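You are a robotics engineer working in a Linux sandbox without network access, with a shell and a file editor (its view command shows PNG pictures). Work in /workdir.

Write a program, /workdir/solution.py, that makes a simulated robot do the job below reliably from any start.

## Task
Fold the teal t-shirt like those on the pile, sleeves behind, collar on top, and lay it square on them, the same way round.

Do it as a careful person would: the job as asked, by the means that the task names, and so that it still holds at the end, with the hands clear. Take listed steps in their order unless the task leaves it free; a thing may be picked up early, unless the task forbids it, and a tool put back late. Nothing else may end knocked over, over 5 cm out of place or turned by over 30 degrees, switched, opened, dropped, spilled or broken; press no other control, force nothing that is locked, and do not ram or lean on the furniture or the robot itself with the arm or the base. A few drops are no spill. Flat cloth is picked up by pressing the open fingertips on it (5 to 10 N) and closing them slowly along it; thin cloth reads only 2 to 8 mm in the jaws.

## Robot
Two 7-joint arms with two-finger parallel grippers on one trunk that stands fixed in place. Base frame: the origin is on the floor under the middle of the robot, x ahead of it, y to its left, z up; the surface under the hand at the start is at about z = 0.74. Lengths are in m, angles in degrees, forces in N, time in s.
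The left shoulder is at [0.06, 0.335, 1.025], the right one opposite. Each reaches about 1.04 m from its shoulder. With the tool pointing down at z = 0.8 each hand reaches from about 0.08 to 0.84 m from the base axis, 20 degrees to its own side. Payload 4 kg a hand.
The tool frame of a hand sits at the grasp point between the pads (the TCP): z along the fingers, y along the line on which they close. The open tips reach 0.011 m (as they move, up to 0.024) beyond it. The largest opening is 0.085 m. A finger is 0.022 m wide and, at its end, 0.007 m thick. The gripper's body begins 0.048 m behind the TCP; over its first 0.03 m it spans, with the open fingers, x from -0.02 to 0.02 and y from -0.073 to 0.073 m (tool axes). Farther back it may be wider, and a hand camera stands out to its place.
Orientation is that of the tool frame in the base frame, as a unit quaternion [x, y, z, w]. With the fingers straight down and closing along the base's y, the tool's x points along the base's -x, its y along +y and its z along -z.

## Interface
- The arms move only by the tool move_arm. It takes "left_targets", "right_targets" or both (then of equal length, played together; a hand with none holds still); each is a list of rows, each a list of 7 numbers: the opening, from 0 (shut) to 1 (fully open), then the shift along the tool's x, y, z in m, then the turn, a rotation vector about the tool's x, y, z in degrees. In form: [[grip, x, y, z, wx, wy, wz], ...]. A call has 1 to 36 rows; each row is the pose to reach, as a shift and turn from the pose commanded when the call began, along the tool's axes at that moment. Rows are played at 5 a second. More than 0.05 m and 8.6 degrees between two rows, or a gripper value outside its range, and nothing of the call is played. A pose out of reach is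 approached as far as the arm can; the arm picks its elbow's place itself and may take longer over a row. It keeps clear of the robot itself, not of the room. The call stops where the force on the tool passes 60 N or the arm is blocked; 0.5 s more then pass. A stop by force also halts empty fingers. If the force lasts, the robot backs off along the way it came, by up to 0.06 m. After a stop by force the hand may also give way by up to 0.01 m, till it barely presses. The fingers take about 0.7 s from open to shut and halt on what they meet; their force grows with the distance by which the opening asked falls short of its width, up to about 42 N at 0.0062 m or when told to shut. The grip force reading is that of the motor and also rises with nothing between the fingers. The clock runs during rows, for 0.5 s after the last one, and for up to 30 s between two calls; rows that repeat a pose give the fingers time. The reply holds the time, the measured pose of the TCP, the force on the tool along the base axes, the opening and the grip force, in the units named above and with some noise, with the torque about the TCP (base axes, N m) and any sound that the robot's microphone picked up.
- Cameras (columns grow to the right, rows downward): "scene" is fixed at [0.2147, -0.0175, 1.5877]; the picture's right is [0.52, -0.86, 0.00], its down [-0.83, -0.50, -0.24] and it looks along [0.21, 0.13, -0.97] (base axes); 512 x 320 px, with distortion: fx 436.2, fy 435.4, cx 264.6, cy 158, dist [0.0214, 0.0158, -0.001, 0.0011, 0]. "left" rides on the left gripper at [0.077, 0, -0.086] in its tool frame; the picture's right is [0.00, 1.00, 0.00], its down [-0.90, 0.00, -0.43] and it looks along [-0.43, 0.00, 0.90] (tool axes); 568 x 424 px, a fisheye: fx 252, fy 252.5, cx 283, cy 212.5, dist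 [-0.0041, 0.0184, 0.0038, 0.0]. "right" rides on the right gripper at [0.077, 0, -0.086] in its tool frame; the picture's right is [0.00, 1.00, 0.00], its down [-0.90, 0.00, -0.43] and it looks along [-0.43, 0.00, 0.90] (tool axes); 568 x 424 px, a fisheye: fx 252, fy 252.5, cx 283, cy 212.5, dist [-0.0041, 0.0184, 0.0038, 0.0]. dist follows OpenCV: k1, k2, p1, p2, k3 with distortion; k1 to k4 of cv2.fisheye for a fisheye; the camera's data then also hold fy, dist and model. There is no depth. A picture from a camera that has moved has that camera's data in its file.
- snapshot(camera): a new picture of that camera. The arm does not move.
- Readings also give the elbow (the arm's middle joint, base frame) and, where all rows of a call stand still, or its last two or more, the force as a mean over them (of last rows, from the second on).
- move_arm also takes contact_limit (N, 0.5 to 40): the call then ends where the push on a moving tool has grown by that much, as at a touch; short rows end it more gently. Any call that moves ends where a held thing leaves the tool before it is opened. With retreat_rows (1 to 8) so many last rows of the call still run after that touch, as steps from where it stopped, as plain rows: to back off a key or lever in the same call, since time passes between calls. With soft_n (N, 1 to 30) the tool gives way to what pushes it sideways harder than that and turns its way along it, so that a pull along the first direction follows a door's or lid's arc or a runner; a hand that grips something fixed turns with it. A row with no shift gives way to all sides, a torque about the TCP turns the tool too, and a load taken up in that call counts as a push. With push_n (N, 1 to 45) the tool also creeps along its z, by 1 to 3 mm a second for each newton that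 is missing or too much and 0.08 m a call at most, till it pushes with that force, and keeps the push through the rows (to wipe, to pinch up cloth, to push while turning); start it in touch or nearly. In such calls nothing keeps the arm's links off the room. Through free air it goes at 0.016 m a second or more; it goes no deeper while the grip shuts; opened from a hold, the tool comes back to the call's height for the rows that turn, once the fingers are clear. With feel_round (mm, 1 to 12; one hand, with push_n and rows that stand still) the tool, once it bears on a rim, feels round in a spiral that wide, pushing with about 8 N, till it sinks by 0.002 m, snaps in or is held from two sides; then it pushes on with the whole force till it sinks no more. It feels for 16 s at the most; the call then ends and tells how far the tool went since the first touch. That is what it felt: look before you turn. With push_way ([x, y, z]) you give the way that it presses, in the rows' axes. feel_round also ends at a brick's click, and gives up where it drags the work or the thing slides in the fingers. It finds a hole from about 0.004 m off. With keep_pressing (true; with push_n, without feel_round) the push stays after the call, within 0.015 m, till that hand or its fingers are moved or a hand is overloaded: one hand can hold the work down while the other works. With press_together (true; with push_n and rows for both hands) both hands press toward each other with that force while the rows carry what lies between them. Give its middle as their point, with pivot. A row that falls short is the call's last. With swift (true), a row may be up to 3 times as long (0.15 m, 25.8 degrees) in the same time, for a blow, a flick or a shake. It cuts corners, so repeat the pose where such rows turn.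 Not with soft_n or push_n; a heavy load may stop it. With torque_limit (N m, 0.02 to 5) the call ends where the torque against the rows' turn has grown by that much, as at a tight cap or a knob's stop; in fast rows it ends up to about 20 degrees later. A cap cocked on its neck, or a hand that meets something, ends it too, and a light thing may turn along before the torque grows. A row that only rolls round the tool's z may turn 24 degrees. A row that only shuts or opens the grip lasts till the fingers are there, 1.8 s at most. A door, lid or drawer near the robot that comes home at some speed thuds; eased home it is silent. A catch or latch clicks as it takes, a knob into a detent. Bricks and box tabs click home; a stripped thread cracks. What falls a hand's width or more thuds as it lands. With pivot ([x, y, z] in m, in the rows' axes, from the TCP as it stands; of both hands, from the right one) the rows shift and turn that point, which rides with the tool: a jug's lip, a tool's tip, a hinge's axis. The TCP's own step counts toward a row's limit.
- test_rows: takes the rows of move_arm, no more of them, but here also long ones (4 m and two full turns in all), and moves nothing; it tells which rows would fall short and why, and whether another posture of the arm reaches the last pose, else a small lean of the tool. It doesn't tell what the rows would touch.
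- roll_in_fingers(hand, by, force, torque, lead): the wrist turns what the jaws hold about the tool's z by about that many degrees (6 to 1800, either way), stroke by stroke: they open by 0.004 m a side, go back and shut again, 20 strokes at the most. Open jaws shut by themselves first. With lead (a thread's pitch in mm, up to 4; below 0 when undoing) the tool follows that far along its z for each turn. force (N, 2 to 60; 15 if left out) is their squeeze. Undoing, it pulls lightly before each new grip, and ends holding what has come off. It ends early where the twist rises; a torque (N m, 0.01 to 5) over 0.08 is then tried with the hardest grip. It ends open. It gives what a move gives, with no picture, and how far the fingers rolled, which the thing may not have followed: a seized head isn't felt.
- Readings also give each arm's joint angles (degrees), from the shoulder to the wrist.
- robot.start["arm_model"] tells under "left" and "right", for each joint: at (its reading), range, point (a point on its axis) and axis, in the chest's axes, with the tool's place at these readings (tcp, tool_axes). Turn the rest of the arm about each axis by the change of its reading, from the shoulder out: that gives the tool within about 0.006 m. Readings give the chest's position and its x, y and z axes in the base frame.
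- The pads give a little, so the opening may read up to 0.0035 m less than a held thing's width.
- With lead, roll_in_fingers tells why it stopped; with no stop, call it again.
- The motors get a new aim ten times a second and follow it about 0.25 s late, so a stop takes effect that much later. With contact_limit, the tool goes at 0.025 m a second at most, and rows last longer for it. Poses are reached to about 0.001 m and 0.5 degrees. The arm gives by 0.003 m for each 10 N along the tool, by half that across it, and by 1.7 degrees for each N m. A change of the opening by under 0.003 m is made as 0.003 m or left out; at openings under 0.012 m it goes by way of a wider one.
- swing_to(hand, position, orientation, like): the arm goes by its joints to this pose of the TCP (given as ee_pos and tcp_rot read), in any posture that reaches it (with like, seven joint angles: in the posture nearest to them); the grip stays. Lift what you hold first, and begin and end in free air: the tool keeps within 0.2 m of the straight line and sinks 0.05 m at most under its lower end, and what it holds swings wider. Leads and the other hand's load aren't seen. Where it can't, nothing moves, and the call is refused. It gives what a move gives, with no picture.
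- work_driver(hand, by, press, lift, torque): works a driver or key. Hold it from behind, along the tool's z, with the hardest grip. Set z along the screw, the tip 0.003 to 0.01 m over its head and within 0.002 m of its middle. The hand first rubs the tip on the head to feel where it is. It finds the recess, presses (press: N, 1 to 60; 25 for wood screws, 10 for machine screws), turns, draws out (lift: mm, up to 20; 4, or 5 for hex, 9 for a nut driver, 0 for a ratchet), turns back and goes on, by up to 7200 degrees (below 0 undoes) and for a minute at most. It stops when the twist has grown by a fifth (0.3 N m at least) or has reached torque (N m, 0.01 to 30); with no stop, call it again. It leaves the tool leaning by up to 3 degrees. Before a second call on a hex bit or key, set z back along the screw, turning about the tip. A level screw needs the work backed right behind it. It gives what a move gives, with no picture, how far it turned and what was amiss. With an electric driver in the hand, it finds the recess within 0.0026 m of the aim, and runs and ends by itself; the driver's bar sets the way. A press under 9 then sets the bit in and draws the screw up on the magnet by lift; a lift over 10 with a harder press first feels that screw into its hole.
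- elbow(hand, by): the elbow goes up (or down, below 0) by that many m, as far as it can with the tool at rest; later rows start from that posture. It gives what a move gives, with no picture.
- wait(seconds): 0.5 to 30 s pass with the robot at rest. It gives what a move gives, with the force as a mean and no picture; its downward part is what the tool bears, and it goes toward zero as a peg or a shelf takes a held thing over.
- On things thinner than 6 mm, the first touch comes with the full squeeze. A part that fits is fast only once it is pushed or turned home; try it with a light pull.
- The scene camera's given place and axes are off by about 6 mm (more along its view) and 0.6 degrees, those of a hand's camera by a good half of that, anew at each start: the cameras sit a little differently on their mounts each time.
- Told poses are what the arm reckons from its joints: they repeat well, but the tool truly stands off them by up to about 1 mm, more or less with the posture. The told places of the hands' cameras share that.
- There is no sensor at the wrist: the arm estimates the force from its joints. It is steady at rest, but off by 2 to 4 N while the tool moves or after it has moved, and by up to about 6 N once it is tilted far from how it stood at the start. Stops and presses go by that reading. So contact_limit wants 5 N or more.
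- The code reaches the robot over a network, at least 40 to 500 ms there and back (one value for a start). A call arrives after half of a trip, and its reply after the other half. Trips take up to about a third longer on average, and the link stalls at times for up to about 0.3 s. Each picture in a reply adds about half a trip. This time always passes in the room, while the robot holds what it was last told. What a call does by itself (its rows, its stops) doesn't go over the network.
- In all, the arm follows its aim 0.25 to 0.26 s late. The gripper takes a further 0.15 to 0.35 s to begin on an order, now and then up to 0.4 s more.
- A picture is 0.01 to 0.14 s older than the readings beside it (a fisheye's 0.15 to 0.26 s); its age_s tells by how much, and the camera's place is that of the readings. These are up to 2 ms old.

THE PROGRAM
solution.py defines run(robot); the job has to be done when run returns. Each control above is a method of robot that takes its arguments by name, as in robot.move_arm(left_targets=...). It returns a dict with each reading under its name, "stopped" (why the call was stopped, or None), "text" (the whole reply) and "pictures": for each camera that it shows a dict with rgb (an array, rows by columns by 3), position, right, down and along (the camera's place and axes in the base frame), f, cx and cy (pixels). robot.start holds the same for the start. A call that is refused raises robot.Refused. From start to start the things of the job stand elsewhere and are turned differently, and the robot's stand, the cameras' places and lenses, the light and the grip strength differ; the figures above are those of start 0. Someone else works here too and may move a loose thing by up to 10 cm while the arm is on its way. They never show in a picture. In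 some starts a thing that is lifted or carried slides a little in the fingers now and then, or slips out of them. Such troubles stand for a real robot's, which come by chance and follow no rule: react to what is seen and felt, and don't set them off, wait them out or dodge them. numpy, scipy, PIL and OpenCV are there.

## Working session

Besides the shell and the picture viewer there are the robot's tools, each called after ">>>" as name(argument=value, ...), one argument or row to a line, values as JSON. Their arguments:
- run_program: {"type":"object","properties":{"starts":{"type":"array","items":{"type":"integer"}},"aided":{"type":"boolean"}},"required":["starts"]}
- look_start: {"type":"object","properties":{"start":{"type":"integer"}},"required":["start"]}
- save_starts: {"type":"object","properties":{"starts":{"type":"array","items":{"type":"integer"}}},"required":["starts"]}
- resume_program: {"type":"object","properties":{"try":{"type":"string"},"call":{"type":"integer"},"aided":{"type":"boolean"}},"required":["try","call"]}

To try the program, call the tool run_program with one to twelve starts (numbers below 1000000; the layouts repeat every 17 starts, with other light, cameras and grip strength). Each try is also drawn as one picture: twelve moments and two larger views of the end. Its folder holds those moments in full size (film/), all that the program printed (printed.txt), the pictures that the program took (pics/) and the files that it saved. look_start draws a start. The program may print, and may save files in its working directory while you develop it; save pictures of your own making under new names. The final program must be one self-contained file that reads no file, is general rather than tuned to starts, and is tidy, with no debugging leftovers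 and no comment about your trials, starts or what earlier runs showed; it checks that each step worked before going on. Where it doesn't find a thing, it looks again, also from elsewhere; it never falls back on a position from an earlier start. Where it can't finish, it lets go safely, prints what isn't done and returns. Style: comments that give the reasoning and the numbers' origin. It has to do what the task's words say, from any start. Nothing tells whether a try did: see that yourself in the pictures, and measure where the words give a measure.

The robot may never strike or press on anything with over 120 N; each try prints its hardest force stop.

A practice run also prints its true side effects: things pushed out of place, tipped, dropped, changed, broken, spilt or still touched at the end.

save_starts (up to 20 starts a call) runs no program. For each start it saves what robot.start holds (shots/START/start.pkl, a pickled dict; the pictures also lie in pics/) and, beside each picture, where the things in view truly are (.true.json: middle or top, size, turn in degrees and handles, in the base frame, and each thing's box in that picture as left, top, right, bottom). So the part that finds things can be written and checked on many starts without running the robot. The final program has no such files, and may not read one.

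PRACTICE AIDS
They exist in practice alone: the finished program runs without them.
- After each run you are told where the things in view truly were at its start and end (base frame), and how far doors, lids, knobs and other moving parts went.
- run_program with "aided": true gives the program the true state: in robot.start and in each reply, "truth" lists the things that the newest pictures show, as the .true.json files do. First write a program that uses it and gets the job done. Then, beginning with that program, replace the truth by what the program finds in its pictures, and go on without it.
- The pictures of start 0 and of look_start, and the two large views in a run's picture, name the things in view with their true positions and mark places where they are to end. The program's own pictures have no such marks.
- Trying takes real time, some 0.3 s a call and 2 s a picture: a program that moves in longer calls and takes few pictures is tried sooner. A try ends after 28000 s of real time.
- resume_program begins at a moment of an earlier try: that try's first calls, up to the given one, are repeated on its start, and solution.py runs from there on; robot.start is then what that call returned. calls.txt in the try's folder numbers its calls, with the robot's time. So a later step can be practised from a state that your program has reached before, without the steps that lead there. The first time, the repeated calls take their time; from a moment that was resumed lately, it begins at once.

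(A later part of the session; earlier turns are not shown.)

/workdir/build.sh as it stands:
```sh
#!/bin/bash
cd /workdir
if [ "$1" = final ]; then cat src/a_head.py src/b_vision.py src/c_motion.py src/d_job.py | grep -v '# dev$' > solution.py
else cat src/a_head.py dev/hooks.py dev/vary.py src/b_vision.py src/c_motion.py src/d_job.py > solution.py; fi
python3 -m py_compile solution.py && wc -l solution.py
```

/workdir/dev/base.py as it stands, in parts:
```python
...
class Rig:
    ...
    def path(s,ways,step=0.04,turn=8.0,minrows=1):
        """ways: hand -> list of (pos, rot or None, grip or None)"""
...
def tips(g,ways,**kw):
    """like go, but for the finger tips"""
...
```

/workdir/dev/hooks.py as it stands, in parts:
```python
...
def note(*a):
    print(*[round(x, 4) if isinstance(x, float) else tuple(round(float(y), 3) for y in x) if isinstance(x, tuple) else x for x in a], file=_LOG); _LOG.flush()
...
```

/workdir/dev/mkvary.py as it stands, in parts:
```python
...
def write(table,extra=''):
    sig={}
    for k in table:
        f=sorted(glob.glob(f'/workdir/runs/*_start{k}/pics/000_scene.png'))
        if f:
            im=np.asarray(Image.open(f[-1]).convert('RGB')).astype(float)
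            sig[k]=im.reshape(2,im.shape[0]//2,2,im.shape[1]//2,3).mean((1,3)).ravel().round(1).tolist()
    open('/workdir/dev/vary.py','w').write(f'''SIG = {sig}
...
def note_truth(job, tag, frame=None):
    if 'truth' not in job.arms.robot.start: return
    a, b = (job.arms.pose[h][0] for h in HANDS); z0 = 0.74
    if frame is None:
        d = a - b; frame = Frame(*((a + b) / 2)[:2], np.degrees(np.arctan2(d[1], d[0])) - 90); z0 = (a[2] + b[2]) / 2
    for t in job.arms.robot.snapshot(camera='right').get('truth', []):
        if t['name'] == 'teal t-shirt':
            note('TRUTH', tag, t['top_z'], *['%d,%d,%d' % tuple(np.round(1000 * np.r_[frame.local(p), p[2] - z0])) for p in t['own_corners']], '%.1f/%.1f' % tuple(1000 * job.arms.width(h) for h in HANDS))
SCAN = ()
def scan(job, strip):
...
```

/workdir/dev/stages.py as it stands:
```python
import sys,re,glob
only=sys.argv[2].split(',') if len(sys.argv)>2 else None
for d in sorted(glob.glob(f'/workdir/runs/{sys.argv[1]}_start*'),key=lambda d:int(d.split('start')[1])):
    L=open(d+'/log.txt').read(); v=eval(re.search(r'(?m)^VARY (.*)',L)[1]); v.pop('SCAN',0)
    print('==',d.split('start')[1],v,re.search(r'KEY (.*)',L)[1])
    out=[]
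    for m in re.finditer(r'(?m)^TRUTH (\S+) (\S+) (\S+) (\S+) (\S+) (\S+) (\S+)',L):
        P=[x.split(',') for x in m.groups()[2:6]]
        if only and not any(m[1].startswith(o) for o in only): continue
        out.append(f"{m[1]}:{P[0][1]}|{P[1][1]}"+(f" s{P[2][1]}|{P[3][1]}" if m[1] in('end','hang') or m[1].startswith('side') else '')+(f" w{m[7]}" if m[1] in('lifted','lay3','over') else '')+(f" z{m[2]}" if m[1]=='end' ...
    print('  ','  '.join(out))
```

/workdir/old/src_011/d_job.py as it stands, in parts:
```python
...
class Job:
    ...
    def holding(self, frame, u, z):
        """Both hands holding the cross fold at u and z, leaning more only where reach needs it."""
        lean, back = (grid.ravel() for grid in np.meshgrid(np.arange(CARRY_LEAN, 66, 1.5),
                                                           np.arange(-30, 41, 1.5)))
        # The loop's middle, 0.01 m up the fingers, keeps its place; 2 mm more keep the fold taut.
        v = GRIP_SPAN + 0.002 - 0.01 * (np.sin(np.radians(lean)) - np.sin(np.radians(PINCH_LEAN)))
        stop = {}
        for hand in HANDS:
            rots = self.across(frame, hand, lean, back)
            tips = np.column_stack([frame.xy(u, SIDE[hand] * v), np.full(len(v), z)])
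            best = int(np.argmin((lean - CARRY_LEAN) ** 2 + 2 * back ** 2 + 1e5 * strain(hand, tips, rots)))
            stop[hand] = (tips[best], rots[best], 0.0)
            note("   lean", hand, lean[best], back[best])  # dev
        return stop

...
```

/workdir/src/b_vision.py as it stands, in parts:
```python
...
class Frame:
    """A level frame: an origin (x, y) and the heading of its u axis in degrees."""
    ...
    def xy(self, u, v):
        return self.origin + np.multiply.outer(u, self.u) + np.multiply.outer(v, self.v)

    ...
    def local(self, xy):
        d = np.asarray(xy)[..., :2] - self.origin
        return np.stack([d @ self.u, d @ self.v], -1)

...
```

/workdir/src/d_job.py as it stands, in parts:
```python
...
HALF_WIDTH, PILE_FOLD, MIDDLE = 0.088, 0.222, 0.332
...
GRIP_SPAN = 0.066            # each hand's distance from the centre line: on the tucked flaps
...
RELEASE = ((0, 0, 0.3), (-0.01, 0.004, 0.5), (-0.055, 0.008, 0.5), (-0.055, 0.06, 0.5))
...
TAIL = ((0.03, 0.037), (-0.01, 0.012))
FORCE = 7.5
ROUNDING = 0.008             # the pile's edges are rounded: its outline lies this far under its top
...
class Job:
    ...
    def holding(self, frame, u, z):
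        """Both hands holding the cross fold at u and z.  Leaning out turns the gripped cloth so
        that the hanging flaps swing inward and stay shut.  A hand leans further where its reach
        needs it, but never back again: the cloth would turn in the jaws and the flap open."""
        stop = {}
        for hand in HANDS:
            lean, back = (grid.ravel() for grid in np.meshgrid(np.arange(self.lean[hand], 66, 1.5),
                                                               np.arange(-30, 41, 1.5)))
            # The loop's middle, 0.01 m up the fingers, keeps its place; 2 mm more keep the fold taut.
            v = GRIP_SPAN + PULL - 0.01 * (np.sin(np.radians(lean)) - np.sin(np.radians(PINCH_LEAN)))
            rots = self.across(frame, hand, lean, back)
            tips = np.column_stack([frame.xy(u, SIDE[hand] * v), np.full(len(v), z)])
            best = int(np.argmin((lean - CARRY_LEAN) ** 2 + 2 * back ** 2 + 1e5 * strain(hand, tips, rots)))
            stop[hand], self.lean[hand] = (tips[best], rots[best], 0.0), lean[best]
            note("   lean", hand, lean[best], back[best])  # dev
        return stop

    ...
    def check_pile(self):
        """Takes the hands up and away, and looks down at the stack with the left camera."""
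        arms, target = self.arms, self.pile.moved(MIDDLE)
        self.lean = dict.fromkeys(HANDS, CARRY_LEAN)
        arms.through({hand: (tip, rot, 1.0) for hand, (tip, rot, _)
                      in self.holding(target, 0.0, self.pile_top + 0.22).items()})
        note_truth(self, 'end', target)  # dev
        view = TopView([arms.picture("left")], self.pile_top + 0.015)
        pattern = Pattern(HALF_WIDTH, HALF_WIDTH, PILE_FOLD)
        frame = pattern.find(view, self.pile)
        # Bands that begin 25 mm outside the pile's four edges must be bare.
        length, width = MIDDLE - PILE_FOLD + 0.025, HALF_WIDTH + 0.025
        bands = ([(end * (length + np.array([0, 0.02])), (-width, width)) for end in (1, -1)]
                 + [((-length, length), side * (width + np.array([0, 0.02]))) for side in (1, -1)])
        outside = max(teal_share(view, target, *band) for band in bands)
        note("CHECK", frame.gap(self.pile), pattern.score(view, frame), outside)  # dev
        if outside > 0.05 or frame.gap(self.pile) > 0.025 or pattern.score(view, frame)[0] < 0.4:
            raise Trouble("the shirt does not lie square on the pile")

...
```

>>> run_program(
  starts=[137,138,139,140,141,142,143,144,145,146,147,148],
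  aided=true,
)

```text
start 137: the program ran to its end; ended at 126 s after 62 calls; force stops 0; side effects: none; picture: runs/013_start137/film.png
truly, at the start (base frame, m): teal t-shirt middle [0.524, 0.147, 0.742], its own corners (two of the hem, then the upper outer ends) [[0.289, 0.309, 0.742], [0.296, -0.024, 0.742], [0.644, -0.103, 0.743], [0.634, 0.402, 0.743]], the middle of its top edge [0.727, 0.151, 0.742], 100% lying open; folded teal t-shirt middle [0.495, -0.373, 0.771], turned -105.0 degrees; folded teal t-shirt middle [0.504, -0.373, 0.75], turned -107.0 degrees
truly, at the end (base frame, m): teal t-shirt middle [0.482, -0.368, 0.796], its own corners (two of the hem, then the upper outer ends) [[0.569, -0.388, 0.801], [0.575, -0.433, 0.794], [0.525, -0.382, 0.8], [0.506, -0.435, 0.8]], the middle of its top edge [0.587, -0.383, 0.792], 25% lying open; folded teal t-shirt middle [0.504, -0.373, 0.75], turned -107.0 degrees; folded teal t-shirt middle [0.495, -0.373, 0.771], turned -105.0 degrees; duster middle [0.36, -0.609, 0.761], its own corners [[0.443, -0.545, 0.746], [0.435, -0.634, 0.741], [0.361, -0.695, 0.741], [0.356, -0.546, 0.768]], 24% lying open
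Done: the shirt lies folded on the pile.

start 138: the program ran to its end; ended at 158 s after 62 calls; force stops 0; side effects: none; picture: runs/013_start138/film.png
truly, at the start (base frame, m): teal t-shirt middle [0.509, 0.065, 0.742], its own corners (two of the hem, then the upper outer ends) [[0.288, 0.245, 0.742], [0.268, -0.087, 0.742], [0.608, -0.194, 0.743], [0.639, 0.309, 0.743]], the middle of its top edge [0.712, 0.052, 0.742], 100% lying open; folded teal t-shirt middle [0.401, -0.438, 0.771], turned -80.0 degrees; folded teal t-shirt middle [0.412, -0.426, 0.75], turned -83.0 degrees
truly, at the end (base frame, m): teal t-shirt middle [0.385, -0.44, 0.798], its own corners (two of the hem, then the upper outer ends) [[0.474, -0.4, 0.785], [0.473, -0.432, 0.796], [0.427, -0.377, 0.806], [0.425, -0.411, 0.787]], the middle of its top edge [0.494, -0.451, 0.791], 25% lying open; folded teal t-shirt middle [0.412, -0.426, 0.75], turned -83.0 degrees; folded teal t-shirt middle [0.401, -0.438, 0.771], turned -80.0 degrees; duster middle [0.36, -0.709, 0.761], its own corners [[0.443, -0.645, 0.746], [0.435, -0.734, 0.741], [0.361, -0.795, 0.741], [0.356, -0.646, 0.768]], 24% lying open
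Done: the shirt lies folded on the pile.

start 139: the program ran to its end; ended at 139 s after 62 calls; force stops 0; side effects: none; picture: runs/013_start139/film.png
truly, at the start (base frame, m): teal t-shirt middle [0.499, 0.023, 0.742], its own corners (two of the hem, then the upper outer ends) [[0.282, 0.208, 0.742], [0.255, -0.124, 0.742], [0.593, -0.238, 0.743], [0.632, 0.264, 0.742]], the middle of its top edge [0.701, 0.006, 0.742], 100% lying open; folded teal t-shirt middle [0.429, -0.441, 0.771], turned -93.0 degrees; folded teal t-shirt middle [0.439, -0.441, 0.75], turned -95.0 degrees
truly, at the end (base frame, m): teal t-shirt middle [0.418, -0.439, 0.798], its own corners (two of the hem, then the upper outer ends) [[0.525, -0.416, 0.788], [0.51, -0.446, 0.803], [0.456, -0.38, 0.799], [0.477, -0.438, 0.8]], the middle of its top edge [0.524, -0.458, 0.797], 24% lying open; folded teal t-shirt middle [0.429, -0.441, 0.771], turned -93.0 degrees; folded teal t-shirt middle [0.439, -0.441, 0.75], turned -95.0 degrees; duster middle [0.36, -0.709, 0.761], its own corners [[0.444, -0.645, 0.746], [0.436, -0.734, 0.741], [0.361, -0.795, 0.741], [0.356, -0.646, 0.768]], 24% lying open
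Done: the shirt lies folded on the pile.

start 140: the program ran to its end; ended at 157 s after 62 calls; force stops 0; side effects: none; picture: runs/013_start140/film.png
truly, at the start (base frame, m): teal t-shirt middle [0.535, 0.048, 0.742], its own corners (two of the hem, then the upper outer ends) [[0.252, 0.089, 0.742], [0.406, -0.206, 0.742], [0.752, -0.123, 0.743], [0.52, 0.325, 0.743]], the middle of its top edge [0.715, 0.141, 0.742], 100% lying open; folded teal t-shirt middle [0.436, -0.436, 0.771], turned -78.0 degrees; folded teal t-shirt middle [0.446, -0.424, 0.75], turned -80.0 degrees
truly, at the end (base frame, m): teal t-shirt middle [0.433, -0.435, 0.798], its own corners (two of the hem, then the upper outer ends) [[0.524, -0.365, 0.787], [0.53, -0.426, 0.787], [0.469, -0.411, 0.79], [0.478, -0.491, 0.805]], the middle of its top edge [0.538, -0.418, 0.783], 25% lying open; folded teal t-shirt middle [0.446, -0.424, 0.75], turned -80.0 degrees; folded teal t-shirt middle [0.436, -0.436, 0.771], turned -78.0 degrees; duster middle [0.36, -0.709, 0.761], its own corners [[0.443, -0.645, 0.746], [0.435, -0.734, 0.741], [0.361, -0.795, 0.741], [0.356, -0.646, 0.768]], 24% lying open
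Done: the shirt lies folded on the pile.

start 141: the program ran to its end; ended at 133 s after 62 calls; force stops 0; side effects: none; picture: runs/013_start141/film.png
truly, at the start (base frame, m): teal t-shirt middle [0.476, 0.061, 0.742], its own corners (two of the hem, then the upper outer ends) [[0.22, 0.187, 0.742], [0.275, -0.141, 0.742], [0.629, -0.169, 0.742], [0.548, 0.329, 0.743]], the middle of its top edge [0.676, 0.094, 0.742], 100% lying open; folded teal t-shirt middle [0.423, -0.408, 0.771], turned -114.0 degrees; folded teal t-shirt middle [0.432, -0.403, 0.75], turned -116.0 degrees
truly, at the end (base frame, m): teal t-shirt middle [0.419, -0.405, 0.797], its own corners (two of the hem, then the upper outer ends) [[0.536, -0.404, 0.786], [0.496, -0.441, 0.792], [0.456, -0.424, 0.799], [0.429, -0.466, 0.806]], the middle of its top edge [0.52, -0.448, 0.783], 26% lying open; folded teal t-shirt middle [0.423, -0.408, 0.771], turned -114.0 degrees; folded teal t-shirt middle [0.432, -0.403, 0.75], turned -116.0 degrees; duster middle [0.36, -0.709, 0.761], its own corners [[0.443, -0.645, 0.746], [0.435, -0.734, 0.741], [0.361, -0.795, 0.741], [0.356, -0.646, 0.768]], 24% lying open
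Done: the shirt lies folded on the pile.

start 142: the program ran to its end; ended at 130 s after 62 calls; force stops 0; side effects: none; picture: runs/013_start142/film.png
truly, at the start (base frame, m): teal t-shirt middle [0.504, -0.009, 0.742], its own corners (two of the hem, then the upper outer ends) [[0.278, 0.165, 0.742], [0.267, -0.167, 0.742], [0.61, -0.265, 0.743], [0.627, 0.239, 0.743]], the middle of its top edge [0.707, -0.016, 0.742], 100% lying open; folded teal t-shirt middle [0.475, -0.461, 0.771], turned -71.0 degrees; folded teal t-shirt middle [0.483, -0.451, 0.75], turned -73.0 degrees
truly, at the end (base frame, m): teal t-shirt middle [0.463, -0.464, 0.798], its own corners (two of the hem, then the upper outer ends) [[0.541, -0.436, 0.787], [0.54, -0.449, 0.794], [0.472, -0.396, 0.799], [0.518, -0.459, 0.798]], the middle of its top edge [0.562, -0.429, 0.783], 24% lying open; folded teal t-shirt middle [0.475, -0.461, 0.771], turned -71.0 degrees; folded teal t-shirt middle [0.483, -0.451, 0.75], turned -73.0 degrees; duster middle [0.36, -0.709, 0.761], its own corners [[0.444, -0.645, 0.746], [0.436, -0.734, 0.741], [0.361, -0.795, 0.741], [0.356, -0.646, 0.768]], 24% lying open
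Done: the shirt lies folded on the pile.

start 143: the program ran to its end; ended at 144 s after 62 calls; force stops 0; side effects: none; picture: runs/013_start143/film.png
truly, at the start (base frame, m): teal t-shirt middle [0.483, 0.043, 0.742], its own corners (two of the hem, then the upper outer ends) [[0.248, 0.204, 0.742], [0.255, -0.129, 0.742], [0.604, -0.206, 0.743], [0.592, 0.298, 0.743]], the middle of its top edge [0.686, 0.048, 0.742], 100% lying open; folded teal t-shirt middle [0.413, -0.462, 0.771], turned -102.0 degrees; folded teal t-shirt middle [0.423, -0.464, 0.75], turned -104.0 degrees
truly, at the end (base frame, m): teal t-shirt middle [0.399, -0.46, 0.797], its own corners (two of the hem, then the upper outer ends) [[0.498, -0.466, 0.79], [0.503, -0.517, 0.786], [0.45, -0.406, 0.802], [0.447, -0.466, 0.804]], the middle of its top edge [0.496, -0.499, 0.791], 26% lying open; folded teal t-shirt middle [0.423, -0.464, 0.75], turned -104.0 degrees; folded teal t-shirt middle [0.413, -0.462, 0.771], turned -102.0 degrees; duster middle [0.36, -0.709, 0.761], its own corners [[0.443, -0.645, 0.746], [0.435, -0.734, 0.741], [0.361, -0.795, 0.741], [0.356, -0.646, 0.768]], 24% lying open
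Done: the shirt lies folded on the pile.

start 144: the program ran to its end; ended at 127 s after 62 calls; force stops 0; side effects: none; picture: runs/013_start144/film.png
truly, at the start (base frame, m): teal t-shirt middle [0.466, 0.043, 0.742], its own corners (two of the hem, then the upper outer ends) [[0.212, 0.172, 0.742], [0.263, -0.157, 0.742], [0.617, -0.188, 0.743], [0.54, 0.31, 0.743]], the middle of its top edge [0.666, 0.074, 0.742], 100% lying open; folded teal t-shirt middle [0.439, -0.426, 0.771], turned -88.0 degrees; folded teal t-shirt middle [0.449, -0.421, 0.75], turned -91.0 degrees
truly, at the end (base frame, m): teal t-shirt middle [0.427, -0.43, 0.797], its own corners (two of the hem, then the upper outer ends) [[0.544, -0.377, 0.787], [0.527, -0.45, 0.788], [0.464, -0.42, 0.8], [0.451, -0.498, 0.799]], the middle of its top edge [0.529, -0.438, 0.786], 25% lying open; folded teal t-shirt middle [0.439, -0.426, 0.771], turned -88.0 degrees; folded teal t-shirt middle [0.449, -0.421, 0.75], turned -91.0 degrees; duster middle [0.36, -0.709, 0.761], its own corners [[0.443, -0.645, 0.746], [0.435, -0.734, 0.741], [0.361, -0.795, 0.741], [0.356, -0.646, 0.768]], 24% lying open
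Done: the shirt lies folded on the pile.

start 145: the program ran to its end; ended at 138 s after 62 calls; force stops 0; side effects: none; picture: runs/013_start145/film.png
truly, at the start (base frame, m): teal t-shirt middle [0.479, 0.047, 0.742], its own corners (two of the hem, then the upper outer ends) [[0.215, 0.155, 0.742], [0.293, -0.168, 0.742], [0.649, -0.171, 0.743], [0.532, 0.32, 0.743]], the middle of its top edge [0.676, 0.095, 0.742], 100% lying open; folded teal t-shirt middle [0.361, -0.436, 0.771], turned -75.0 degrees; folded teal t-shirt middle [0.371, -0.424, 0.75], turned -77.0 degrees
truly, at the end (base frame, m): teal t-shirt middle [0.355, -0.431, 0.797], its own corners (two of the hem, then the upper outer ends) [[0.45, -0.368, 0.786], [0.454, -0.414, 0.796], [0.397, -0.417, 0.798], [0.405, -0.478, 0.806]], the middle of its top edge [0.456, -0.398, 0.793], 25% lying open; folded teal t-shirt middle [0.371, -0.424, 0.75], turned -77.0 degrees; folded teal t-shirt middle [0.361, -0.437, 0.771], turned -75.0 degrees; duster middle [0.36, -0.709, 0.761], its own corners [[0.443, -0.645, 0.746], [0.435, -0.734, 0.741], [0.361, -0.795, 0.741], [0.356, -0.646, 0.768]], 24% lying open
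Done: the shirt lies folded on the pile.

start 146: the program ran to its end; ended at 128 s after 62 calls; force stops 0; side effects: none; picture: runs/013_start146/film.png
truly, at the start (base frame, m): teal t-shirt middle [0.468, 0.082, 0.742], its own corners (two of the hem, then the upper outer ends) [[0.22, 0.223, 0.742], [0.255, -0.108, 0.742], [0.609, -0.157, 0.743], [0.556, 0.345, 0.743]], the middle of its top edge [0.67, 0.103, 0.742], 100% lying open; folded teal t-shirt middle [0.507, -0.373, 0.771], turned -88.0 degrees; folded teal t-shirt middle [0.518, -0.368, 0.75], turned -90.0 degrees
truly, at the end (base frame, m): teal t-shirt middle [0.487, -0.377, 0.796], its own corners (two of the hem, then the upper outer ends) [[0.582, -0.339, 0.786], [0.589, -0.404, 0.793], [0.527, -0.364, 0.794], [0.518, -0.443, 0.801]], the middle of its top edge [0.595, -0.376, 0.788], 25% lying open; folded teal t-shirt middle [0.507, -0.373, 0.771], turned -88.0 degrees; folded teal t-shirt middle [0.518, -0.368, 0.75], turned -90.0 degrees; duster middle [0.36, -0.659, 0.761], its own corners [[0.443, -0.595, 0.746], [0.435, -0.684, 0.741], [0.361, -0.745, 0.741], [0.356, -0.596, 0.768]], 24% lying open
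Done: the shirt lies folded on the pile.

start 147: the program ran to its end; ended at 127 s after 62 calls; force stops 0; side effects: none; picture: runs/013_start147/film.png
truly, at the start (base frame, m): teal t-shirt middle [0.512, 0.012, 0.742], its own corners (two of the hem, then the upper outer ends) [[0.234, 0.079, 0.742], [0.36, -0.23, 0.742], [0.713, -0.179, 0.743], [0.523, 0.288, 0.743]], the middle of its top edge [0.7, 0.088, 0.742], 100% lying open; folded teal t-shirt middle [0.427, -0.363, 0.771], turned -116.0 degrees; folded teal t-shirt middle [0.436, -0.359, 0.75], turned -119.0 degrees
truly, at the end (base frame, m): teal t-shirt middle [0.423, -0.357, 0.798], its own corners (two of the hem, then the upper outer ends) [[0.51, -0.367, 0.79], [0.503, -0.421, 0.795], [0.474, -0.367, 0.795], [0.436, -0.435, 0.808]], the middle of its top edge [0.521, -0.399, 0.785], 25% lying open; folded teal t-shirt middle [0.427, -0.363, 0.771], turned -116.0 degrees; folded teal t-shirt middle [0.436, -0.359, 0.75], turned -119.0 degrees
Done: the shirt lies folded on the pile.

start 148: the program ran to its end; ended at 136 s after 62 calls; force stops 0; side effects: none; picture: runs/013_start148/film.png
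truly, at the start (base frame, m): teal t-shirt middle [0.496, -0.026, 0.742], its own corners (two of the hem, then the upper outer ends) [[0.256, 0.128, 0.742], [0.274, -0.204, 0.742], [0.624, -0.272, 0.743], [0.597, 0.232, 0.743]], the middle of its top edge [0.699, -0.015, 0.742], 100% lying open; folded teal t-shirt middle [0.417, -0.383, 0.771], turned -122.0 degrees; folded teal t-shirt middle [0.425, -0.381, 0.75], turned -125.0 degrees
truly, at the end (base frame, m): teal t-shirt middle [0.405, -0.376, 0.796], its own corners (two of the hem, then the upper outer ends) [[0.494, -0.422, 0.791], [0.485, -0.447, 0.787], [0.452, -0.404, 0.798], [0.397, -0.446, 0.796]], the middle of its top edge [0.49, -0.436, 0.794], 25% lying open; folded teal t-shirt middle [0.417, -0.383, 0.771], turned -122.0 degrees; folded teal t-shirt middle [0.425, -0.381, 0.75], turned -125.0 degrees; duster middle [0.36, -0.709, 0.761], its own corners [[0.443, -0.645, 0.746], [0.435, -0.734, 0.741], [0.361, -0.795, 0.741], [0.356, -0.646, 0.768]], 24% lying open
Done: the shirt lies folded on the pile.
```

```bash
cd /workdir; cat > dev/both.sh <<'E'
python3 /workdir/dev/endview.py "$@"; python3 - <<'F'
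import cv2, numpy as np
a=cv2.imread('/tmp/a.png'); b=cv2.imread('/tmp/b.png')
b=cv2.resize(b,(a.shape[1],int(b.shape[0]*a.shape[1]/b.shape[1])))
c=np.vstack([a,b]); cv2.imwrite('/tmp/c.png',cv2.resize(c,None,fx=0.75,fy=0.75,interpolation=cv2.INTER_AREA))
F
E
python3 dev/stages.py 013 | sed "s/'//g; s/GRIP_SPAN: //; s/PINCH_LEAN: //; s/CARRY_LEAN: //"; bash dev/both.sh 013 137 140 143 146 138 141 144 147 139 142 145 148
```

```text
== 137 {0.06, 8, 28, FORCE: 7.5, TAIL: ((0.03, 0.037), (-0.01, 0.012))} 137
   side-1:171|-28 s67|255  side1:21|-35 s70|-70  over:8|-30 w8.0/7.5  end:3|-39 s-2|-58 z0.818
== 138 {0.06, 8, 36, FORCE: 9.5, TAIL: ((0.03, 0.037), (-0.01, 0.012))} 138
   side1:29|-175 s-258|-66  side-1:29|-24 s63|-70  over:17|0 w6.3/7.7  end:19|-12 s50|17 z0.823
== 139 {0.056, 12, 36, FORCE: 9.5, TAIL: ((0.03, 0.037), (-0.01, 0.012))} 139
   side1:27|-169 s-253|-73  side-1:40|-27 s70|-72  over:23|-5 w7.0/7.7  end:28|-3 s61|4 z0.824
== 140 {0.06, 8, 28, FORCE: 7.5, TAIL: ((0.085, 0.075), (0.04, 0.035), (-0.01, 0.012))} 140
   side-1:160|-19 s71|251  side1:18|-13 s87|-67  over:35|-10 w6.8/7.1  end:46|-15 s13|-67 z0.82
== 141 {0.06, 8, 36, FORCE: 9.5, TAIL: ((0.085, 0.075), (0.04, 0.035), (-0.01, 0.012))} 141
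   side-1:151|-24 s66|245  side1:47|-39 s66|-66  over:28|-16 w6.5/7.3  end:45|-5 s-6|-55 z0.818
== 142 {0.056, 12, 36, FORCE: 9.5, TAIL: ((0.085, 0.075), (0.04, 0.035), (-0.01, 0.012))} 142
   side1:69|-161 s-248|-71  side-1:76|-19 s65|-84  over:6|-17 w7.6/7.6  end:2|-10 s63|-12 z0.821
== 143 {0.06, 8, 28, FORCE: 7.5, TAIL: ((0.03, 0.037), (-0.01, 0.012))} 143
   side1:26|-166 s-252|-74  side-1:30|-27 s73|-71  over:15|-16 w8.1/8.1  end:9|-40 s59|-1 z0.819
== 144 {0.06, 8, 36, FORCE: 9.5, TAIL: ((0.03, 0.037), (-0.01, 0.012))} 144
   side-1:160|-31 s67|248  side1:33|-33 s69|-71  over:27|-17 w7.7/6.4  end:42|-30 s3|-74 z0.821
== 145 {0.056, 12, 36, FORCE: 9.5, TAIL: ((0.03, 0.037), (-0.01, 0.012))} 145
   side-1:163|-26 s69|252  side1:28|-21 s74|-67  over:24|-3 w8.0/6.7  end:39|-7 s6|-55 z0.818
== 146 {0.06, 8, 28, FORCE: 7.5, TAIL: ((0.085, 0.075), (0.04, 0.035), (-0.01, 0.012))} 146
   side-1:162|-25 s72|249  side1:27|-21 s79|-70  over:25|-28 w6.8/6.8  end:30|-36 s7|-71 z0.82
== 147 {0.06, 8, 36, FORCE: 9.5, TAIL: ((0.085, 0.075), (0.04, 0.035), (-0.01, 0.012))} 147
   side-1:173|-27 s68|255  side1:28|-17 s79|-69  over:30|-24 w6.8/6.8  end:33|-18 s18|-60 z0.821
== 148 {0.056, 12, 36, FORCE: 9.5, TAIL: ((0.085, 0.075), (0.04, 0.035), (-0.01, 0.012))} 148
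   side-1:170|-27 s69|256  side1:19|-22 s77|-69  over:17|-12 w7.5/7.2  end:5|-21 s-2|-66 z0.816
```

View /tmp/c.png

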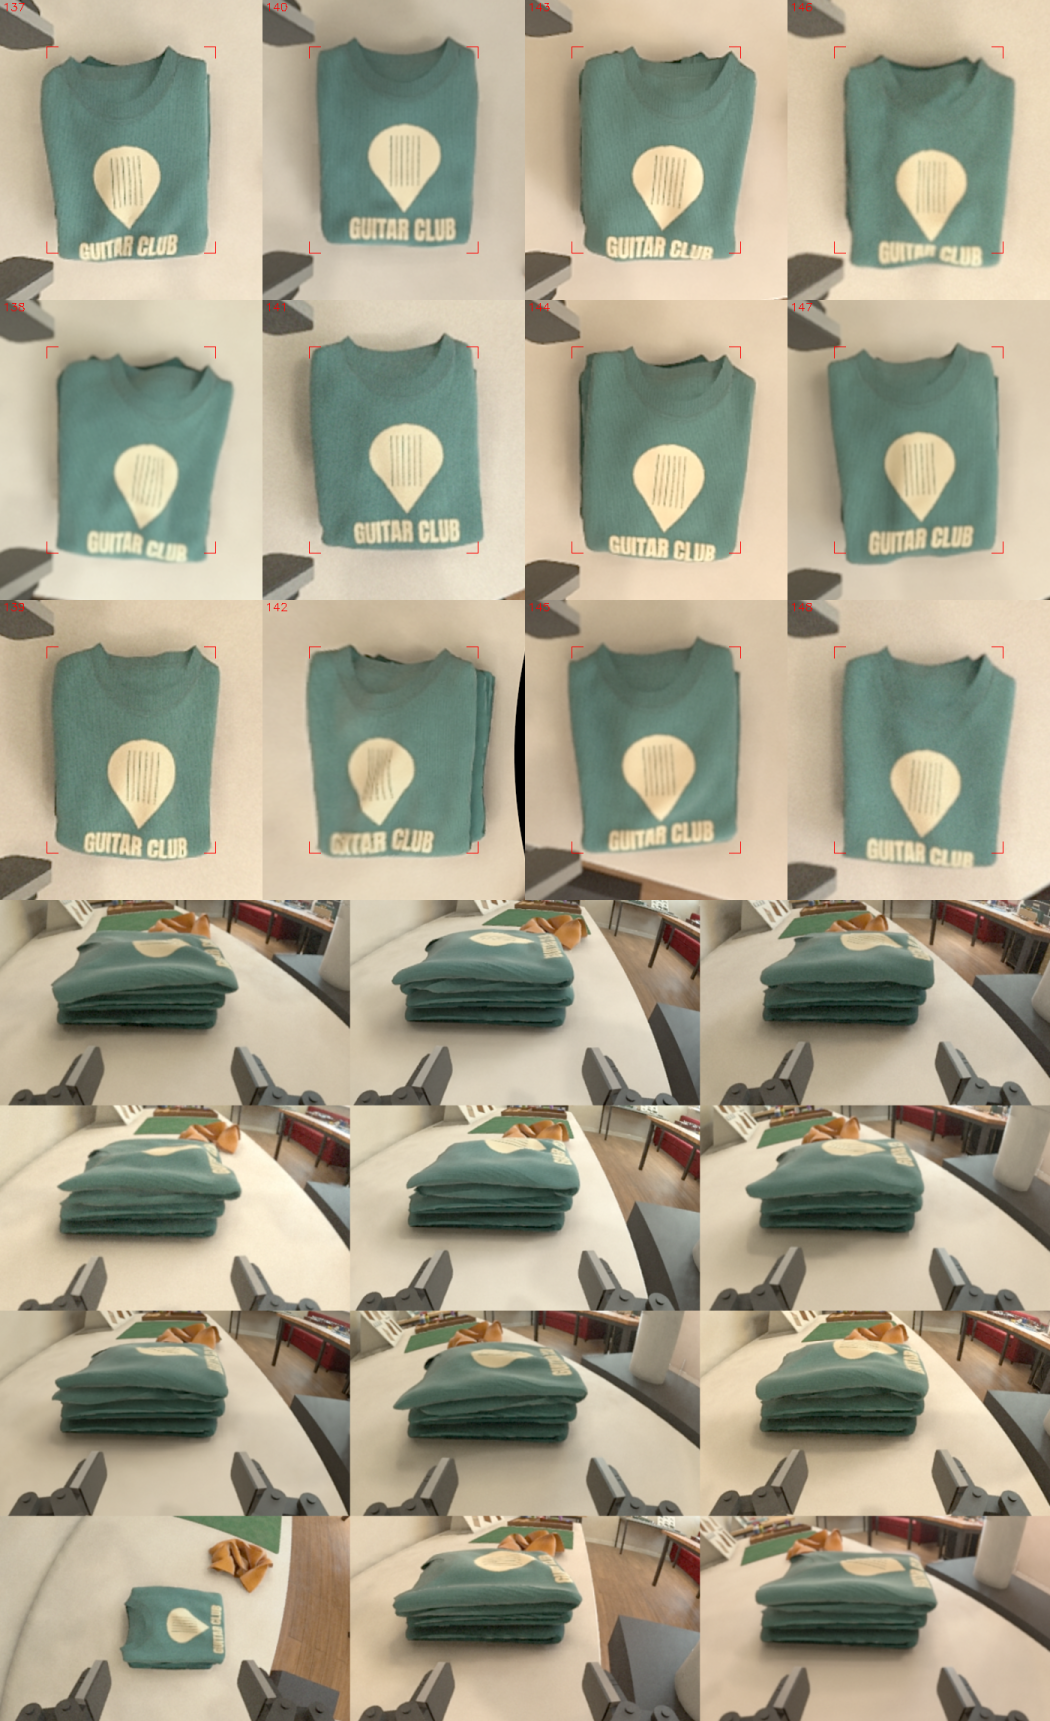

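```bash
cd /workdir; python3 - <<'E'
import json,glob
f=sorted(glob.glob('shots/0/pics/*scene*.true.json'))[0]
for t in (lambda j: j if isinstance(j,list) else j.get('things',j))(json.load(open(f))): print(t)
E
```

```text
{'name': 'teal t-shirt', 'centre': [0.493, -0.006, 0.742], 'corners': [[0.247, 0.138, 0.742], [0.278, -0.193, 0.742], [0.63, -0.247, 0.743], [0.584, 0.255, 0.743]], 'top_z': 0.748, 'own_corners': [[0.247, 0.138, 0.742], [0.278, -0.193, 0.742], [0.63, -0.247, 0.743], [0.584, 0.255, 0.743]], 'lies_open': 1.0, 'neck': [0.695, 0.012, 0.742], 'box': [198, 41, 451, 287]}
{'name': 'folded teal t-shirt', 'centre': [0.411, -0.357, 0.771], 'size': [0.189, 0.229, 0.021], 'yaw': -62.0, 'tilt': 0, 'foot_top_z': [0.761, 0.782], 'box': [422, 208, 528, 325]}
{'name': 'folded teal t-shirt', 'centre': [0.418, -0.352, 0.75], 'size': [0.189, 0.229, 0.021], 'yaw': -65.0, 'tilt': 0, 'foot_top_z': [0.738, 0.762], 'box': [416, 206, 489, 325]}
```

```bash
cd /workdir; python3 - <<'E'
s=open('dev/mkvary.py').read()
s=s.replace("SCAN = ()",'''PILE = []
def note_end(job):
    if 'truth' not in job.arms.robot.start: return
    T = job.arms.robot.snapshot(camera='left').get('truth', [])
    PILE.extend(t for t in T if t['name'].startswith('folded') and t['centre'][2] > 0.76)
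    f = Frame(*PILE[0]['centre'][:2], PILE[0]['yaw'] + 90); mm = lambda p: '%d,%d' % tuple(np.round(1000 * f.local(np.array(p))))
    for t in T:
        if t['name'] == 'teal t-shirt':
            note('END c', mm(t['centre']), 'neck', mm(t['neck']), 'corners', *map(mm, t['corners']), 'hem', *[mm(p).split(',')[1] for p in t['own_corners'][:2]], 'top', t['top_z'], 'aim', mm(job.pile.xy(MIDDLE, 0.0)), round(job.pile.yaw - f.yaw, 1))
SCAN = ()''')
s=s.replace("""    for t in job.arms.robot.snapshot(camera='right').get('truth', []):
""","""    for t in job.arms.robot.snapshot(camera='right').get('truth', []):
        if t['name'].startswith('folded') and t['centre'][2] > 0.76: PILE.append(t)
""")
open('dev/mkvary.py','w').write(s)
import sys; sys.path.insert(0,'dev'); import mkvary
R=[((0, 0, 0.3), (-0.012, 0.008, 0.5), (-0.05, 0.02, 0.5), (-0.05, 0.06, 0.5)),
   ((0, 0, 0.3), (-0.004, 0.014, 0.5), (-0.05, 0.022, 0.5), (-0.05, 0.06, 0.5)),
   ((0, 0, 0.3), (-0.012, 0.010, 0.35), (-0.03, 0.02, 0.35), (-0.03, 0.06, 0.35))]
T={k:dict(RELEASE=R[i%3],GRIP_SPAN=(0.060,0.063)[i//3%2]) for i,k in enumerate(range(137,149))}
mkvary.write(T)
s=open('src/d_job.py').read()
s=s.replace("FORCE = 7.5","FORCE = 8.5")
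s=s.replace("            stop[hand], self.lean[hand] = (tips[best], rots[best], 0.0), lean[best]\n","            stop[hand] = (tips[best], rots[best], 0.0)\n            self.lean[hand] = max(self.lean[hand], lean[best] - 10)\n")
s=s.replace("note_truth(self, 'end', target)  # dev","note_end(self)  # dev")
open('src/d_job.py','w').write(s)
E
./build.sh; cat > dev/ends.py <<'E'
import sys,re,glob
rows=[]
for d in sorted(glob.glob(f'/workdir/runs/{sys.argv[1]}_start*'),key=lambda d:int(d.split('start')[1])):
    L=open(d+'/log.txt').read(); v=eval(re.search(r'(?m)^VARY (.*)',L)[1])
    e=re.search(r'(?m)^END (.*)',L); c=re.search(r'(?m)^CHECK (.*)',L); h=re.findall(r'(?m)^HELD (.*)',L)
    rows.append((' '.join(str(x)[:34] if not isinstance(x,tuple) else str(x[1:3]) for x in v.values()),d.split('start')[1],e and e[1],c and c[1],h[-1]))
last=None
for r in sorted(rows):
    if r[0]!=last: print('##',r[0]); last=r[0]
    print(*r[1:])
E
```

```text
772 solution.py
```

>>> run_program(
  starts=[137,138,139,140,141,142,143,144,145,146,147,148],
  aided=true,
)

```text
start 137: the program ran to its end; ended at 128 s after 62 calls; force stops 0; side effects: none; picture: runs/014_start137/film.png
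truly, at the start (base frame, m): teal t-shirt middle [0.524, 0.147, 0.742], its own corners (two of the hem, then the upper outer ends) [[0.289, 0.309, 0.742], [0.296, -0.024, 0.742], [0.644, -0.103, 0.743], [0.634, 0.402, 0.743]], the middle of its top edge [0.727, 0.151, 0.742], 100% lying open; folded teal t-shirt middle [0.495, -0.373, 0.771], turned -105.0 degrees; folded teal t-shirt middle [0.504, -0.373, 0.75], turned -107.0 degrees
truly, at the end (base frame, m): teal t-shirt middle [0.492, -0.367, 0.798], its own corners (two of the hem, then the upper outer ends) [[0.575, -0.38, 0.798], [0.585, -0.407, 0.79], [0.525, -0.373, 0.8], [0.527, -0.432, 0.806]], the middle of its top edge [0.6, -0.387, 0.783], 26% lying open; folded teal t-shirt middle [0.504, -0.373, 0.75], turned -107.0 degrees; folded teal t-shirt middle [0.495, -0.373, 0.771], turned -105.0 degrees; duster middle [0.36, -0.609, 0.761], its own corners [[0.443, -0.545, 0.746], [0.435, -0.634, 0.741], [0.361, -0.695, 0.741], [0.356, -0.546, 0.768]], 24% lying open
Done: the shirt lies folded on the pile.

start 138: the program ran to its end; ended at 154 s after 62 calls; force stops 0; side effects: none; picture: runs/014_start138/film.png
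truly, at the start (base frame, m): teal t-shirt middle [0.509, 0.065, 0.742], its own corners (two of the hem, then the upper outer ends) [[0.288, 0.245, 0.742], [0.268, -0.087, 0.742], [0.608, -0.194, 0.743], [0.639, 0.309, 0.743]], the middle of its top edge [0.712, 0.052, 0.742], 100% lying open; folded teal t-shirt middle [0.401, -0.438, 0.771], turned -80.0 degrees; folded teal t-shirt middle [0.412, -0.426, 0.75], turned -83.0 degrees
truly, at the end (base frame, m): teal t-shirt middle [0.396, -0.436, 0.799], its own corners (two of the hem, then the upper outer ends) [[0.482, -0.397, 0.786], [0.465, -0.438, 0.792], [0.429, -0.364, 0.807], [0.429, -0.42, 0.787]], the middle of its top edge [0.507, -0.42, 0.783], 26% lying open; folded teal t-shirt middle [0.412, -0.426, 0.75], turned -83.0 degrees; folded teal t-shirt middle [0.401, -0.438, 0.771], turned -80.0 degrees; duster middle [0.36, -0.709, 0.761], its own corners [[0.443, -0.645, 0.746], [0.435, -0.734, 0.741], [0.361, -0.795, 0.741], [0.356, -0.646, 0.768]], 24% lying open
Done: the shirt lies folded on the pile.

start 139: the program ran to its end; ended at 126 s after 62 calls; force stops 0; side effects: none; picture: runs/014_start139/film.png
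truly, at the start (base frame, m): teal t-shirt middle [0.499, 0.023, 0.742], its own corners (two of the hem, then the upper outer ends) [[0.282, 0.208, 0.742], [0.255, -0.124, 0.742], [0.593, -0.238, 0.743], [0.632, 0.264, 0.742]], the middle of its top edge [0.701, 0.006, 0.742], 100% lying open; folded teal t-shirt middle [0.429, -0.441, 0.771], turned -93.0 degrees; folded teal t-shirt middle [0.439, -0.441, 0.75], turned -95.0 degrees
truly, at the end (base frame, m): teal t-shirt middle [0.426, -0.441, 0.796], its own corners (two of the hem, then the upper outer ends) [[0.529, -0.402, 0.798], [0.507, -0.458, 0.803], [0.469, -0.382, 0.801], [0.474, -0.447, 0.795]], the middle of its top edge [0.533, -0.451, 0.784], 26% lying open; folded teal t-shirt middle [0.439, -0.441, 0.75], turned -95.0 degrees; folded teal t-shirt middle [0.429, -0.441, 0.771], turned -93.0 degrees; duster middle [0.36, -0.709, 0.761], its own corners [[0.444, -0.645, 0.746], [0.436, -0.734, 0.741], [0.361, -0.795, 0.741], [0.356, -0.646, 0.768]], 24% lying open
Done: the shirt lies folded on the pile.

start 140: the program ran to its end; ended at 153 s after 62 calls; force stops 0; side effects: none; picture: runs/014_start140/film.png
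truly, at the start (base frame, m): teal t-shirt middle [0.535, 0.048, 0.742], its own corners (two of the hem, then the upper outer ends) [[0.252, 0.089, 0.742], [0.406, -0.206, 0.742], [0.752, -0.123, 0.743], [0.52, 0.325, 0.743]], the middle of its top edge [0.715, 0.141, 0.742], 100% lying open; folded teal t-shirt middle [0.436, -0.436, 0.771], turned -78.0 degrees; folded teal t-shirt middle [0.446, -0.424, 0.75], turned -80.0 degrees
truly, at the end (base frame, m): teal t-shirt middle [0.429, -0.43, 0.795], its own corners (two of the hem, then the upper outer ends) [[0.498, -0.305, 0.747], [0.514, -0.419, 0.793], [0.471, -0.417, 0.788], [0.48, -0.468, 0.809]], the middle of its top edge [0.54, -0.414, 0.783], 28% lying open; folded teal t-shirt middle [0.436, -0.436, 0.771], turned -78.0 degrees; folded teal t-shirt middle [0.446, -0.424, 0.75], turned -80.0 degrees; duster middle [0.36, -0.709, 0.761], its own corners [[0.443, -0.645, 0.746], [0.435, -0.734, 0.741], [0.361, -0.795, 0.741], [0.356, -0.646, 0.768]], 24% lying open
Done: the shirt lies folded on the pile.

start 141: the program ran to its end; ended at 130 s after 62 calls; force stops 0; side effects: none; picture: runs/014_start141/film.png
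truly, at the start (base frame, m): teal t-shirt middle [0.476, 0.061, 0.742], its own corners (two of the hem, then the upper outer ends) [[0.22, 0.187, 0.742], [0.275, -0.141, 0.742], [0.629, -0.169, 0.742], [0.548, 0.329, 0.743]], the middle of its top edge [0.676, 0.094, 0.742], 100% lying open; folded teal t-shirt middle [0.423, -0.408, 0.771], turned -114.0 degrees; folded teal t-shirt middle [0.432, -0.403, 0.75], turned -116.0 degrees
truly, at the end (base frame, m): teal t-shirt middle [0.418, -0.409, 0.796], its own corners (two of the hem, then the upper outer ends) [[0.542, -0.381, 0.793], [0.487, -0.46, 0.793], [0.464, -0.414, 0.791], [0.428, -0.465, 0.801]], the middle of its top edge [0.517, -0.458, 0.783], 27% lying open; folded teal t-shirt middle [0.432, -0.403, 0.75], turned -116.0 degrees; folded teal t-shirt middle [0.423, -0.408, 0.771], turned -114.0 degrees; duster middle [0.36, -0.709, 0.761], its own corners [[0.443, -0.645, 0.746], [0.435, -0.734, 0.741], [0.361, -0.795, 0.741], [0.356, -0.646, 0.768]], 24% lying open
Done: the shirt lies folded on the pile.

start 142: the program ran to its end; ended at 130 s after 62 calls; force stops 0; side effects: none; picture: runs/014_start142/film.png
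truly, at the start (base frame, m): teal t-shirt middle [0.504, -0.009, 0.742], its own corners (two of the hem, then the upper outer ends) [[0.278, 0.165, 0.742], [0.267, -0.167, 0.742], [0.61, -0.265, 0.743], [0.627, 0.239, 0.743]], the middle of its top edge [0.707, -0.016, 0.742], 100% lying open; folded teal t-shirt middle [0.475, -0.461, 0.771], turned -71.0 degrees; folded teal t-shirt middle [0.483, -0.451, 0.75], turned -73.0 degrees
truly, at the end (base frame, m): teal t-shirt middle [0.471, -0.459, 0.797], its own corners (two of the hem, then the upper outer ends) [[0.555, -0.414, 0.788], [0.565, -0.456, 0.793], [0.485, -0.389, 0.796], [0.512, -0.446, 0.79]], the middle of its top edge [0.571, -0.417, 0.783], 25% lying open; folded teal t-shirt middle [0.475, -0.461, 0.771], turned -71.0 degrees; folded teal t-shirt middle [0.483, -0.451, 0.75], turned -73.0 degrees; duster middle [0.36, -0.709, 0.761], its own corners [[0.444, -0.645, 0.746], [0.436, -0.734, 0.741], [0.361, -0.795, 0.741], [0.356, -0.646, 0.768]], 24% lying open
Done: the shirt lies folded on the pile.

start 143: the program ran to its end; ended at 141 s after 62 calls; force stops 0; side effects: none; picture: runs/014_start143/film.png
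truly, at the start (base frame, m): teal t-shirt middle [0.483, 0.043, 0.742], its own corners (two of the hem, then the upper outer ends) [[0.248, 0.204, 0.742], [0.255, -0.129, 0.742], [0.604, -0.206, 0.743], [0.592, 0.298, 0.743]], the middle of its top edge [0.686, 0.048, 0.742], 100% lying open; folded teal t-shirt middle [0.413, -0.462, 0.771], turned -102.0 degrees; folded teal t-shirt middle [0.423, -0.464, 0.75], turned -104.0 degrees
truly, at the end (base frame, m): teal t-shirt middle [0.412, -0.459, 0.796], its own corners (two of the hem, then the upper outer ends) [[0.519, -0.452, 0.792], [0.499, -0.516, 0.787], [0.46, -0.404, 0.803], [0.451, -0.465, 0.797]], the middle of its top edge [0.52, -0.485, 0.784], 26% lying open; folded teal t-shirt middle [0.413, -0.462, 0.771], turned -102.0 degrees; folded teal t-shirt middle [0.423, -0.464, 0.75], turned -104.0 degrees; duster middle [0.36, -0.709, 0.761], its own corners [[0.443, -0.645, 0.746], [0.435, -0.734, 0.741], [0.361, -0.795, 0.741], [0.356, -0.646, 0.768]], 24% lying open
Done: the shirt lies folded on the pile.

start 144: the program ran to its end; ended at 136 s after 62 calls; force stops 0; side effects: none; picture: runs/014_start144/film.png
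truly, at the start (base frame, m): teal t-shirt middle [0.466, 0.043, 0.742], its own corners (two of the hem, then the upper outer ends) [[0.212, 0.172, 0.742], [0.263, -0.157, 0.742], [0.617, -0.188, 0.743], [0.54, 0.31, 0.743]], the middle of its top edge [0.666, 0.074, 0.742], 100% lying open; folded teal t-shirt middle [0.439, -0.426, 0.771], turned -88.0 degrees; folded teal t-shirt middle [0.449, -0.421, 0.75], turned -91.0 degrees
truly, at the end (base frame, m): teal t-shirt middle [0.439, -0.429, 0.797], its own corners (two of the hem, then the upper outer ends) [[0.538, -0.392, 0.786], [0.54, -0.461, 0.786], [0.481, -0.422, 0.798], [0.473, -0.488, 0.802]], the middle of its top edge [0.546, -0.423, 0.783], 25% lying open; folded teal t-shirt middle [0.449, -0.421, 0.75], turned -91.0 degrees; folded teal t-shirt middle [0.439, -0.426, 0.771], turned -88.0 degrees; duster middle [0.36, -0.709, 0.761], its own corners [[0.443, -0.645, 0.746], [0.435, -0.734, 0.741], [0.361, -0.795, 0.741], [0.356, -0.646, 0.768]], 24% lying open
Done: the shirt lies folded on the pile.

start 145: the program ran to its end; ended at 137 s after 62 calls; force stops 0; side effects: none; picture: runs/014_start145/film.png
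truly, at the start (base frame, m): teal t-shirt middle [0.479, 0.047, 0.742], its own corners (two of the hem, then the upper outer ends) [[0.215, 0.155, 0.742], [0.293, -0.168, 0.742], [0.649, -0.171, 0.743], [0.532, 0.32, 0.743]], the middle of its top edge [0.676, 0.095, 0.742], 100% lying open; folded teal t-shirt middle [0.361, -0.436, 0.771], turned -75.0 degrees; folded teal t-shirt middle [0.371, -0.424, 0.75], turned -77.0 degrees
truly, at the end (base frame, m): teal t-shirt middle [0.358, -0.433, 0.798], its own corners (two of the hem, then the upper outer ends) [[0.441, -0.399, 0.792], [0.454, -0.421, 0.794], [0.399, -0.417, 0.802], [0.411, -0.478, 0.806]], the middle of its top edge [0.459, -0.4, 0.783], 25% lying open; folded teal t-shirt middle [0.371, -0.424, 0.75], turned -77.0 degrees; folded teal t-shirt middle [0.361, -0.436, 0.771], turned -75.0 degrees; duster middle [0.36, -0.709, 0.761], its own corners [[0.443, -0.645, 0.746], [0.435, -0.734, 0.741], [0.361, -0.795, 0.741], [0.356, -0.646, 0.768]], 24% lying open
Done: the shirt lies folded on the pile.

start 146: the program ran to its end; ended at 134 s after 62 calls; force stops 0; side effects: none; picture: runs/014_start146/film.png
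truly, at the start (base frame, m): teal t-shirt middle [0.468, 0.082, 0.742], its own corners (two of the hem, then the upper outer ends) [[0.22, 0.223, 0.742], [0.255, -0.108, 0.742], [0.609, -0.157, 0.743], [0.556, 0.345, 0.743]], the middle of its top edge [0.67, 0.103, 0.742], 100% lying open; folded teal t-shirt middle [0.507, -0.373, 0.771], turned -88.0 degrees; folded teal t-shirt middle [0.518, -0.368, 0.75], turned -90.0 degrees
truly, at the end (base frame, m): teal t-shirt middle [0.504, -0.372, 0.795], its own corners (two of the hem, then the upper outer ends) [[0.603, -0.288, 0.785], [0.586, -0.389, 0.792], [0.556, -0.364, 0.789], [0.543, -0.432, 0.803]], the middle of its top edge [0.615, -0.363, 0.783], 28% lying open; folded teal t-shirt middle [0.518, -0.368, 0.75], turned -90.0 degrees; folded teal t-shirt middle [0.507, -0.373, 0.771], turned -88.0 degrees; duster middle [0.36, -0.659, 0.761], its own corners [[0.443, -0.595, 0.746], [0.435, -0.684, 0.741], [0.361, -0.745, 0.741], [0.356, -0.596, 0.768]], 24% lying open
Done: the shirt lies folded on the pile.

start 147: the program ran to its end; ended at 130 s after 62 calls; force stops 0; side effects: none; picture: runs/014_start147/film.png
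truly, at the start (base frame, m): teal t-shirt middle [0.512, 0.012, 0.742], its own corners (two of the hem, then the upper outer ends) [[0.234, 0.079, 0.742], [0.36, -0.23, 0.742], [0.713, -0.179, 0.743], [0.523, 0.288, 0.743]], the middle of its top edge [0.7, 0.088, 0.742], 100% lying open; folded teal t-shirt middle [0.427, -0.363, 0.771], turned -116.0 degrees; folded teal t-shirt middle [0.436, -0.359, 0.75], turned -119.0 degrees
truly, at the end (base frame, m): teal t-shirt middle [0.428, -0.356, 0.798], its own corners (two of the hem, then the upper outer ends) [[0.502, -0.368, 0.79], [0.493, -0.403, 0.791], [0.452, -0.367, 0.803], [0.472, -0.423, 0.809]], the middle of its top edge [0.521, -0.399, 0.783], 26% lying open; folded teal t-shirt middle [0.427, -0.363, 0.771], turned -116.0 degrees; folded teal t-shirt middle [0.436, -0.359, 0.75], turned -119.0 degrees
Done: the shirt lies folded on the pile.

start 148: the program ran to its end; ended at 131 s after 62 calls; force stops 0; side effects: none; picture: runs/014_start148/film.png
truly, at the start (base frame, m): teal t-shirt middle [0.496, -0.026, 0.742], its own corners (two of the hem, then the upper outer ends) [[0.256, 0.128, 0.742], [0.274, -0.204, 0.742], [0.624, -0.272, 0.743], [0.597, 0.232, 0.743]], the middle of its top edge [0.699, -0.015, 0.742], 100% lying open; folded teal t-shirt middle [0.417, -0.383, 0.771], turned -122.0 degrees; folded teal t-shirt middle [0.425, -0.381, 0.75], turned -125.0 degrees
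truly, at the end (base frame, m): teal t-shirt middle [0.416, -0.378, 0.796], its own corners (two of the hem, then the upper outer ends) [[0.503, -0.413, 0.794], [0.475, -0.473, 0.793], [0.466, -0.391, 0.786], [0.417, -0.45, 0.804]], the middle of its top edge [0.513, -0.431, 0.786], 26% lying open; folded teal t-shirt middle [0.425, -0.381, 0.75], turned -125.0 degrees; folded teal t-shirt middle [0.417, -0.383, 0.771], turned -122.0 degrees; duster middle [0.36, -0.709, 0.761], its own corners [[0.443, -0.645, 0.746], [0.435, -0.734, 0.741], [0.361, -0.795, 0.741], [0.356, -0.646, 0.768]], 24% lying open
Done: the shirt lies folded on the pile.
```

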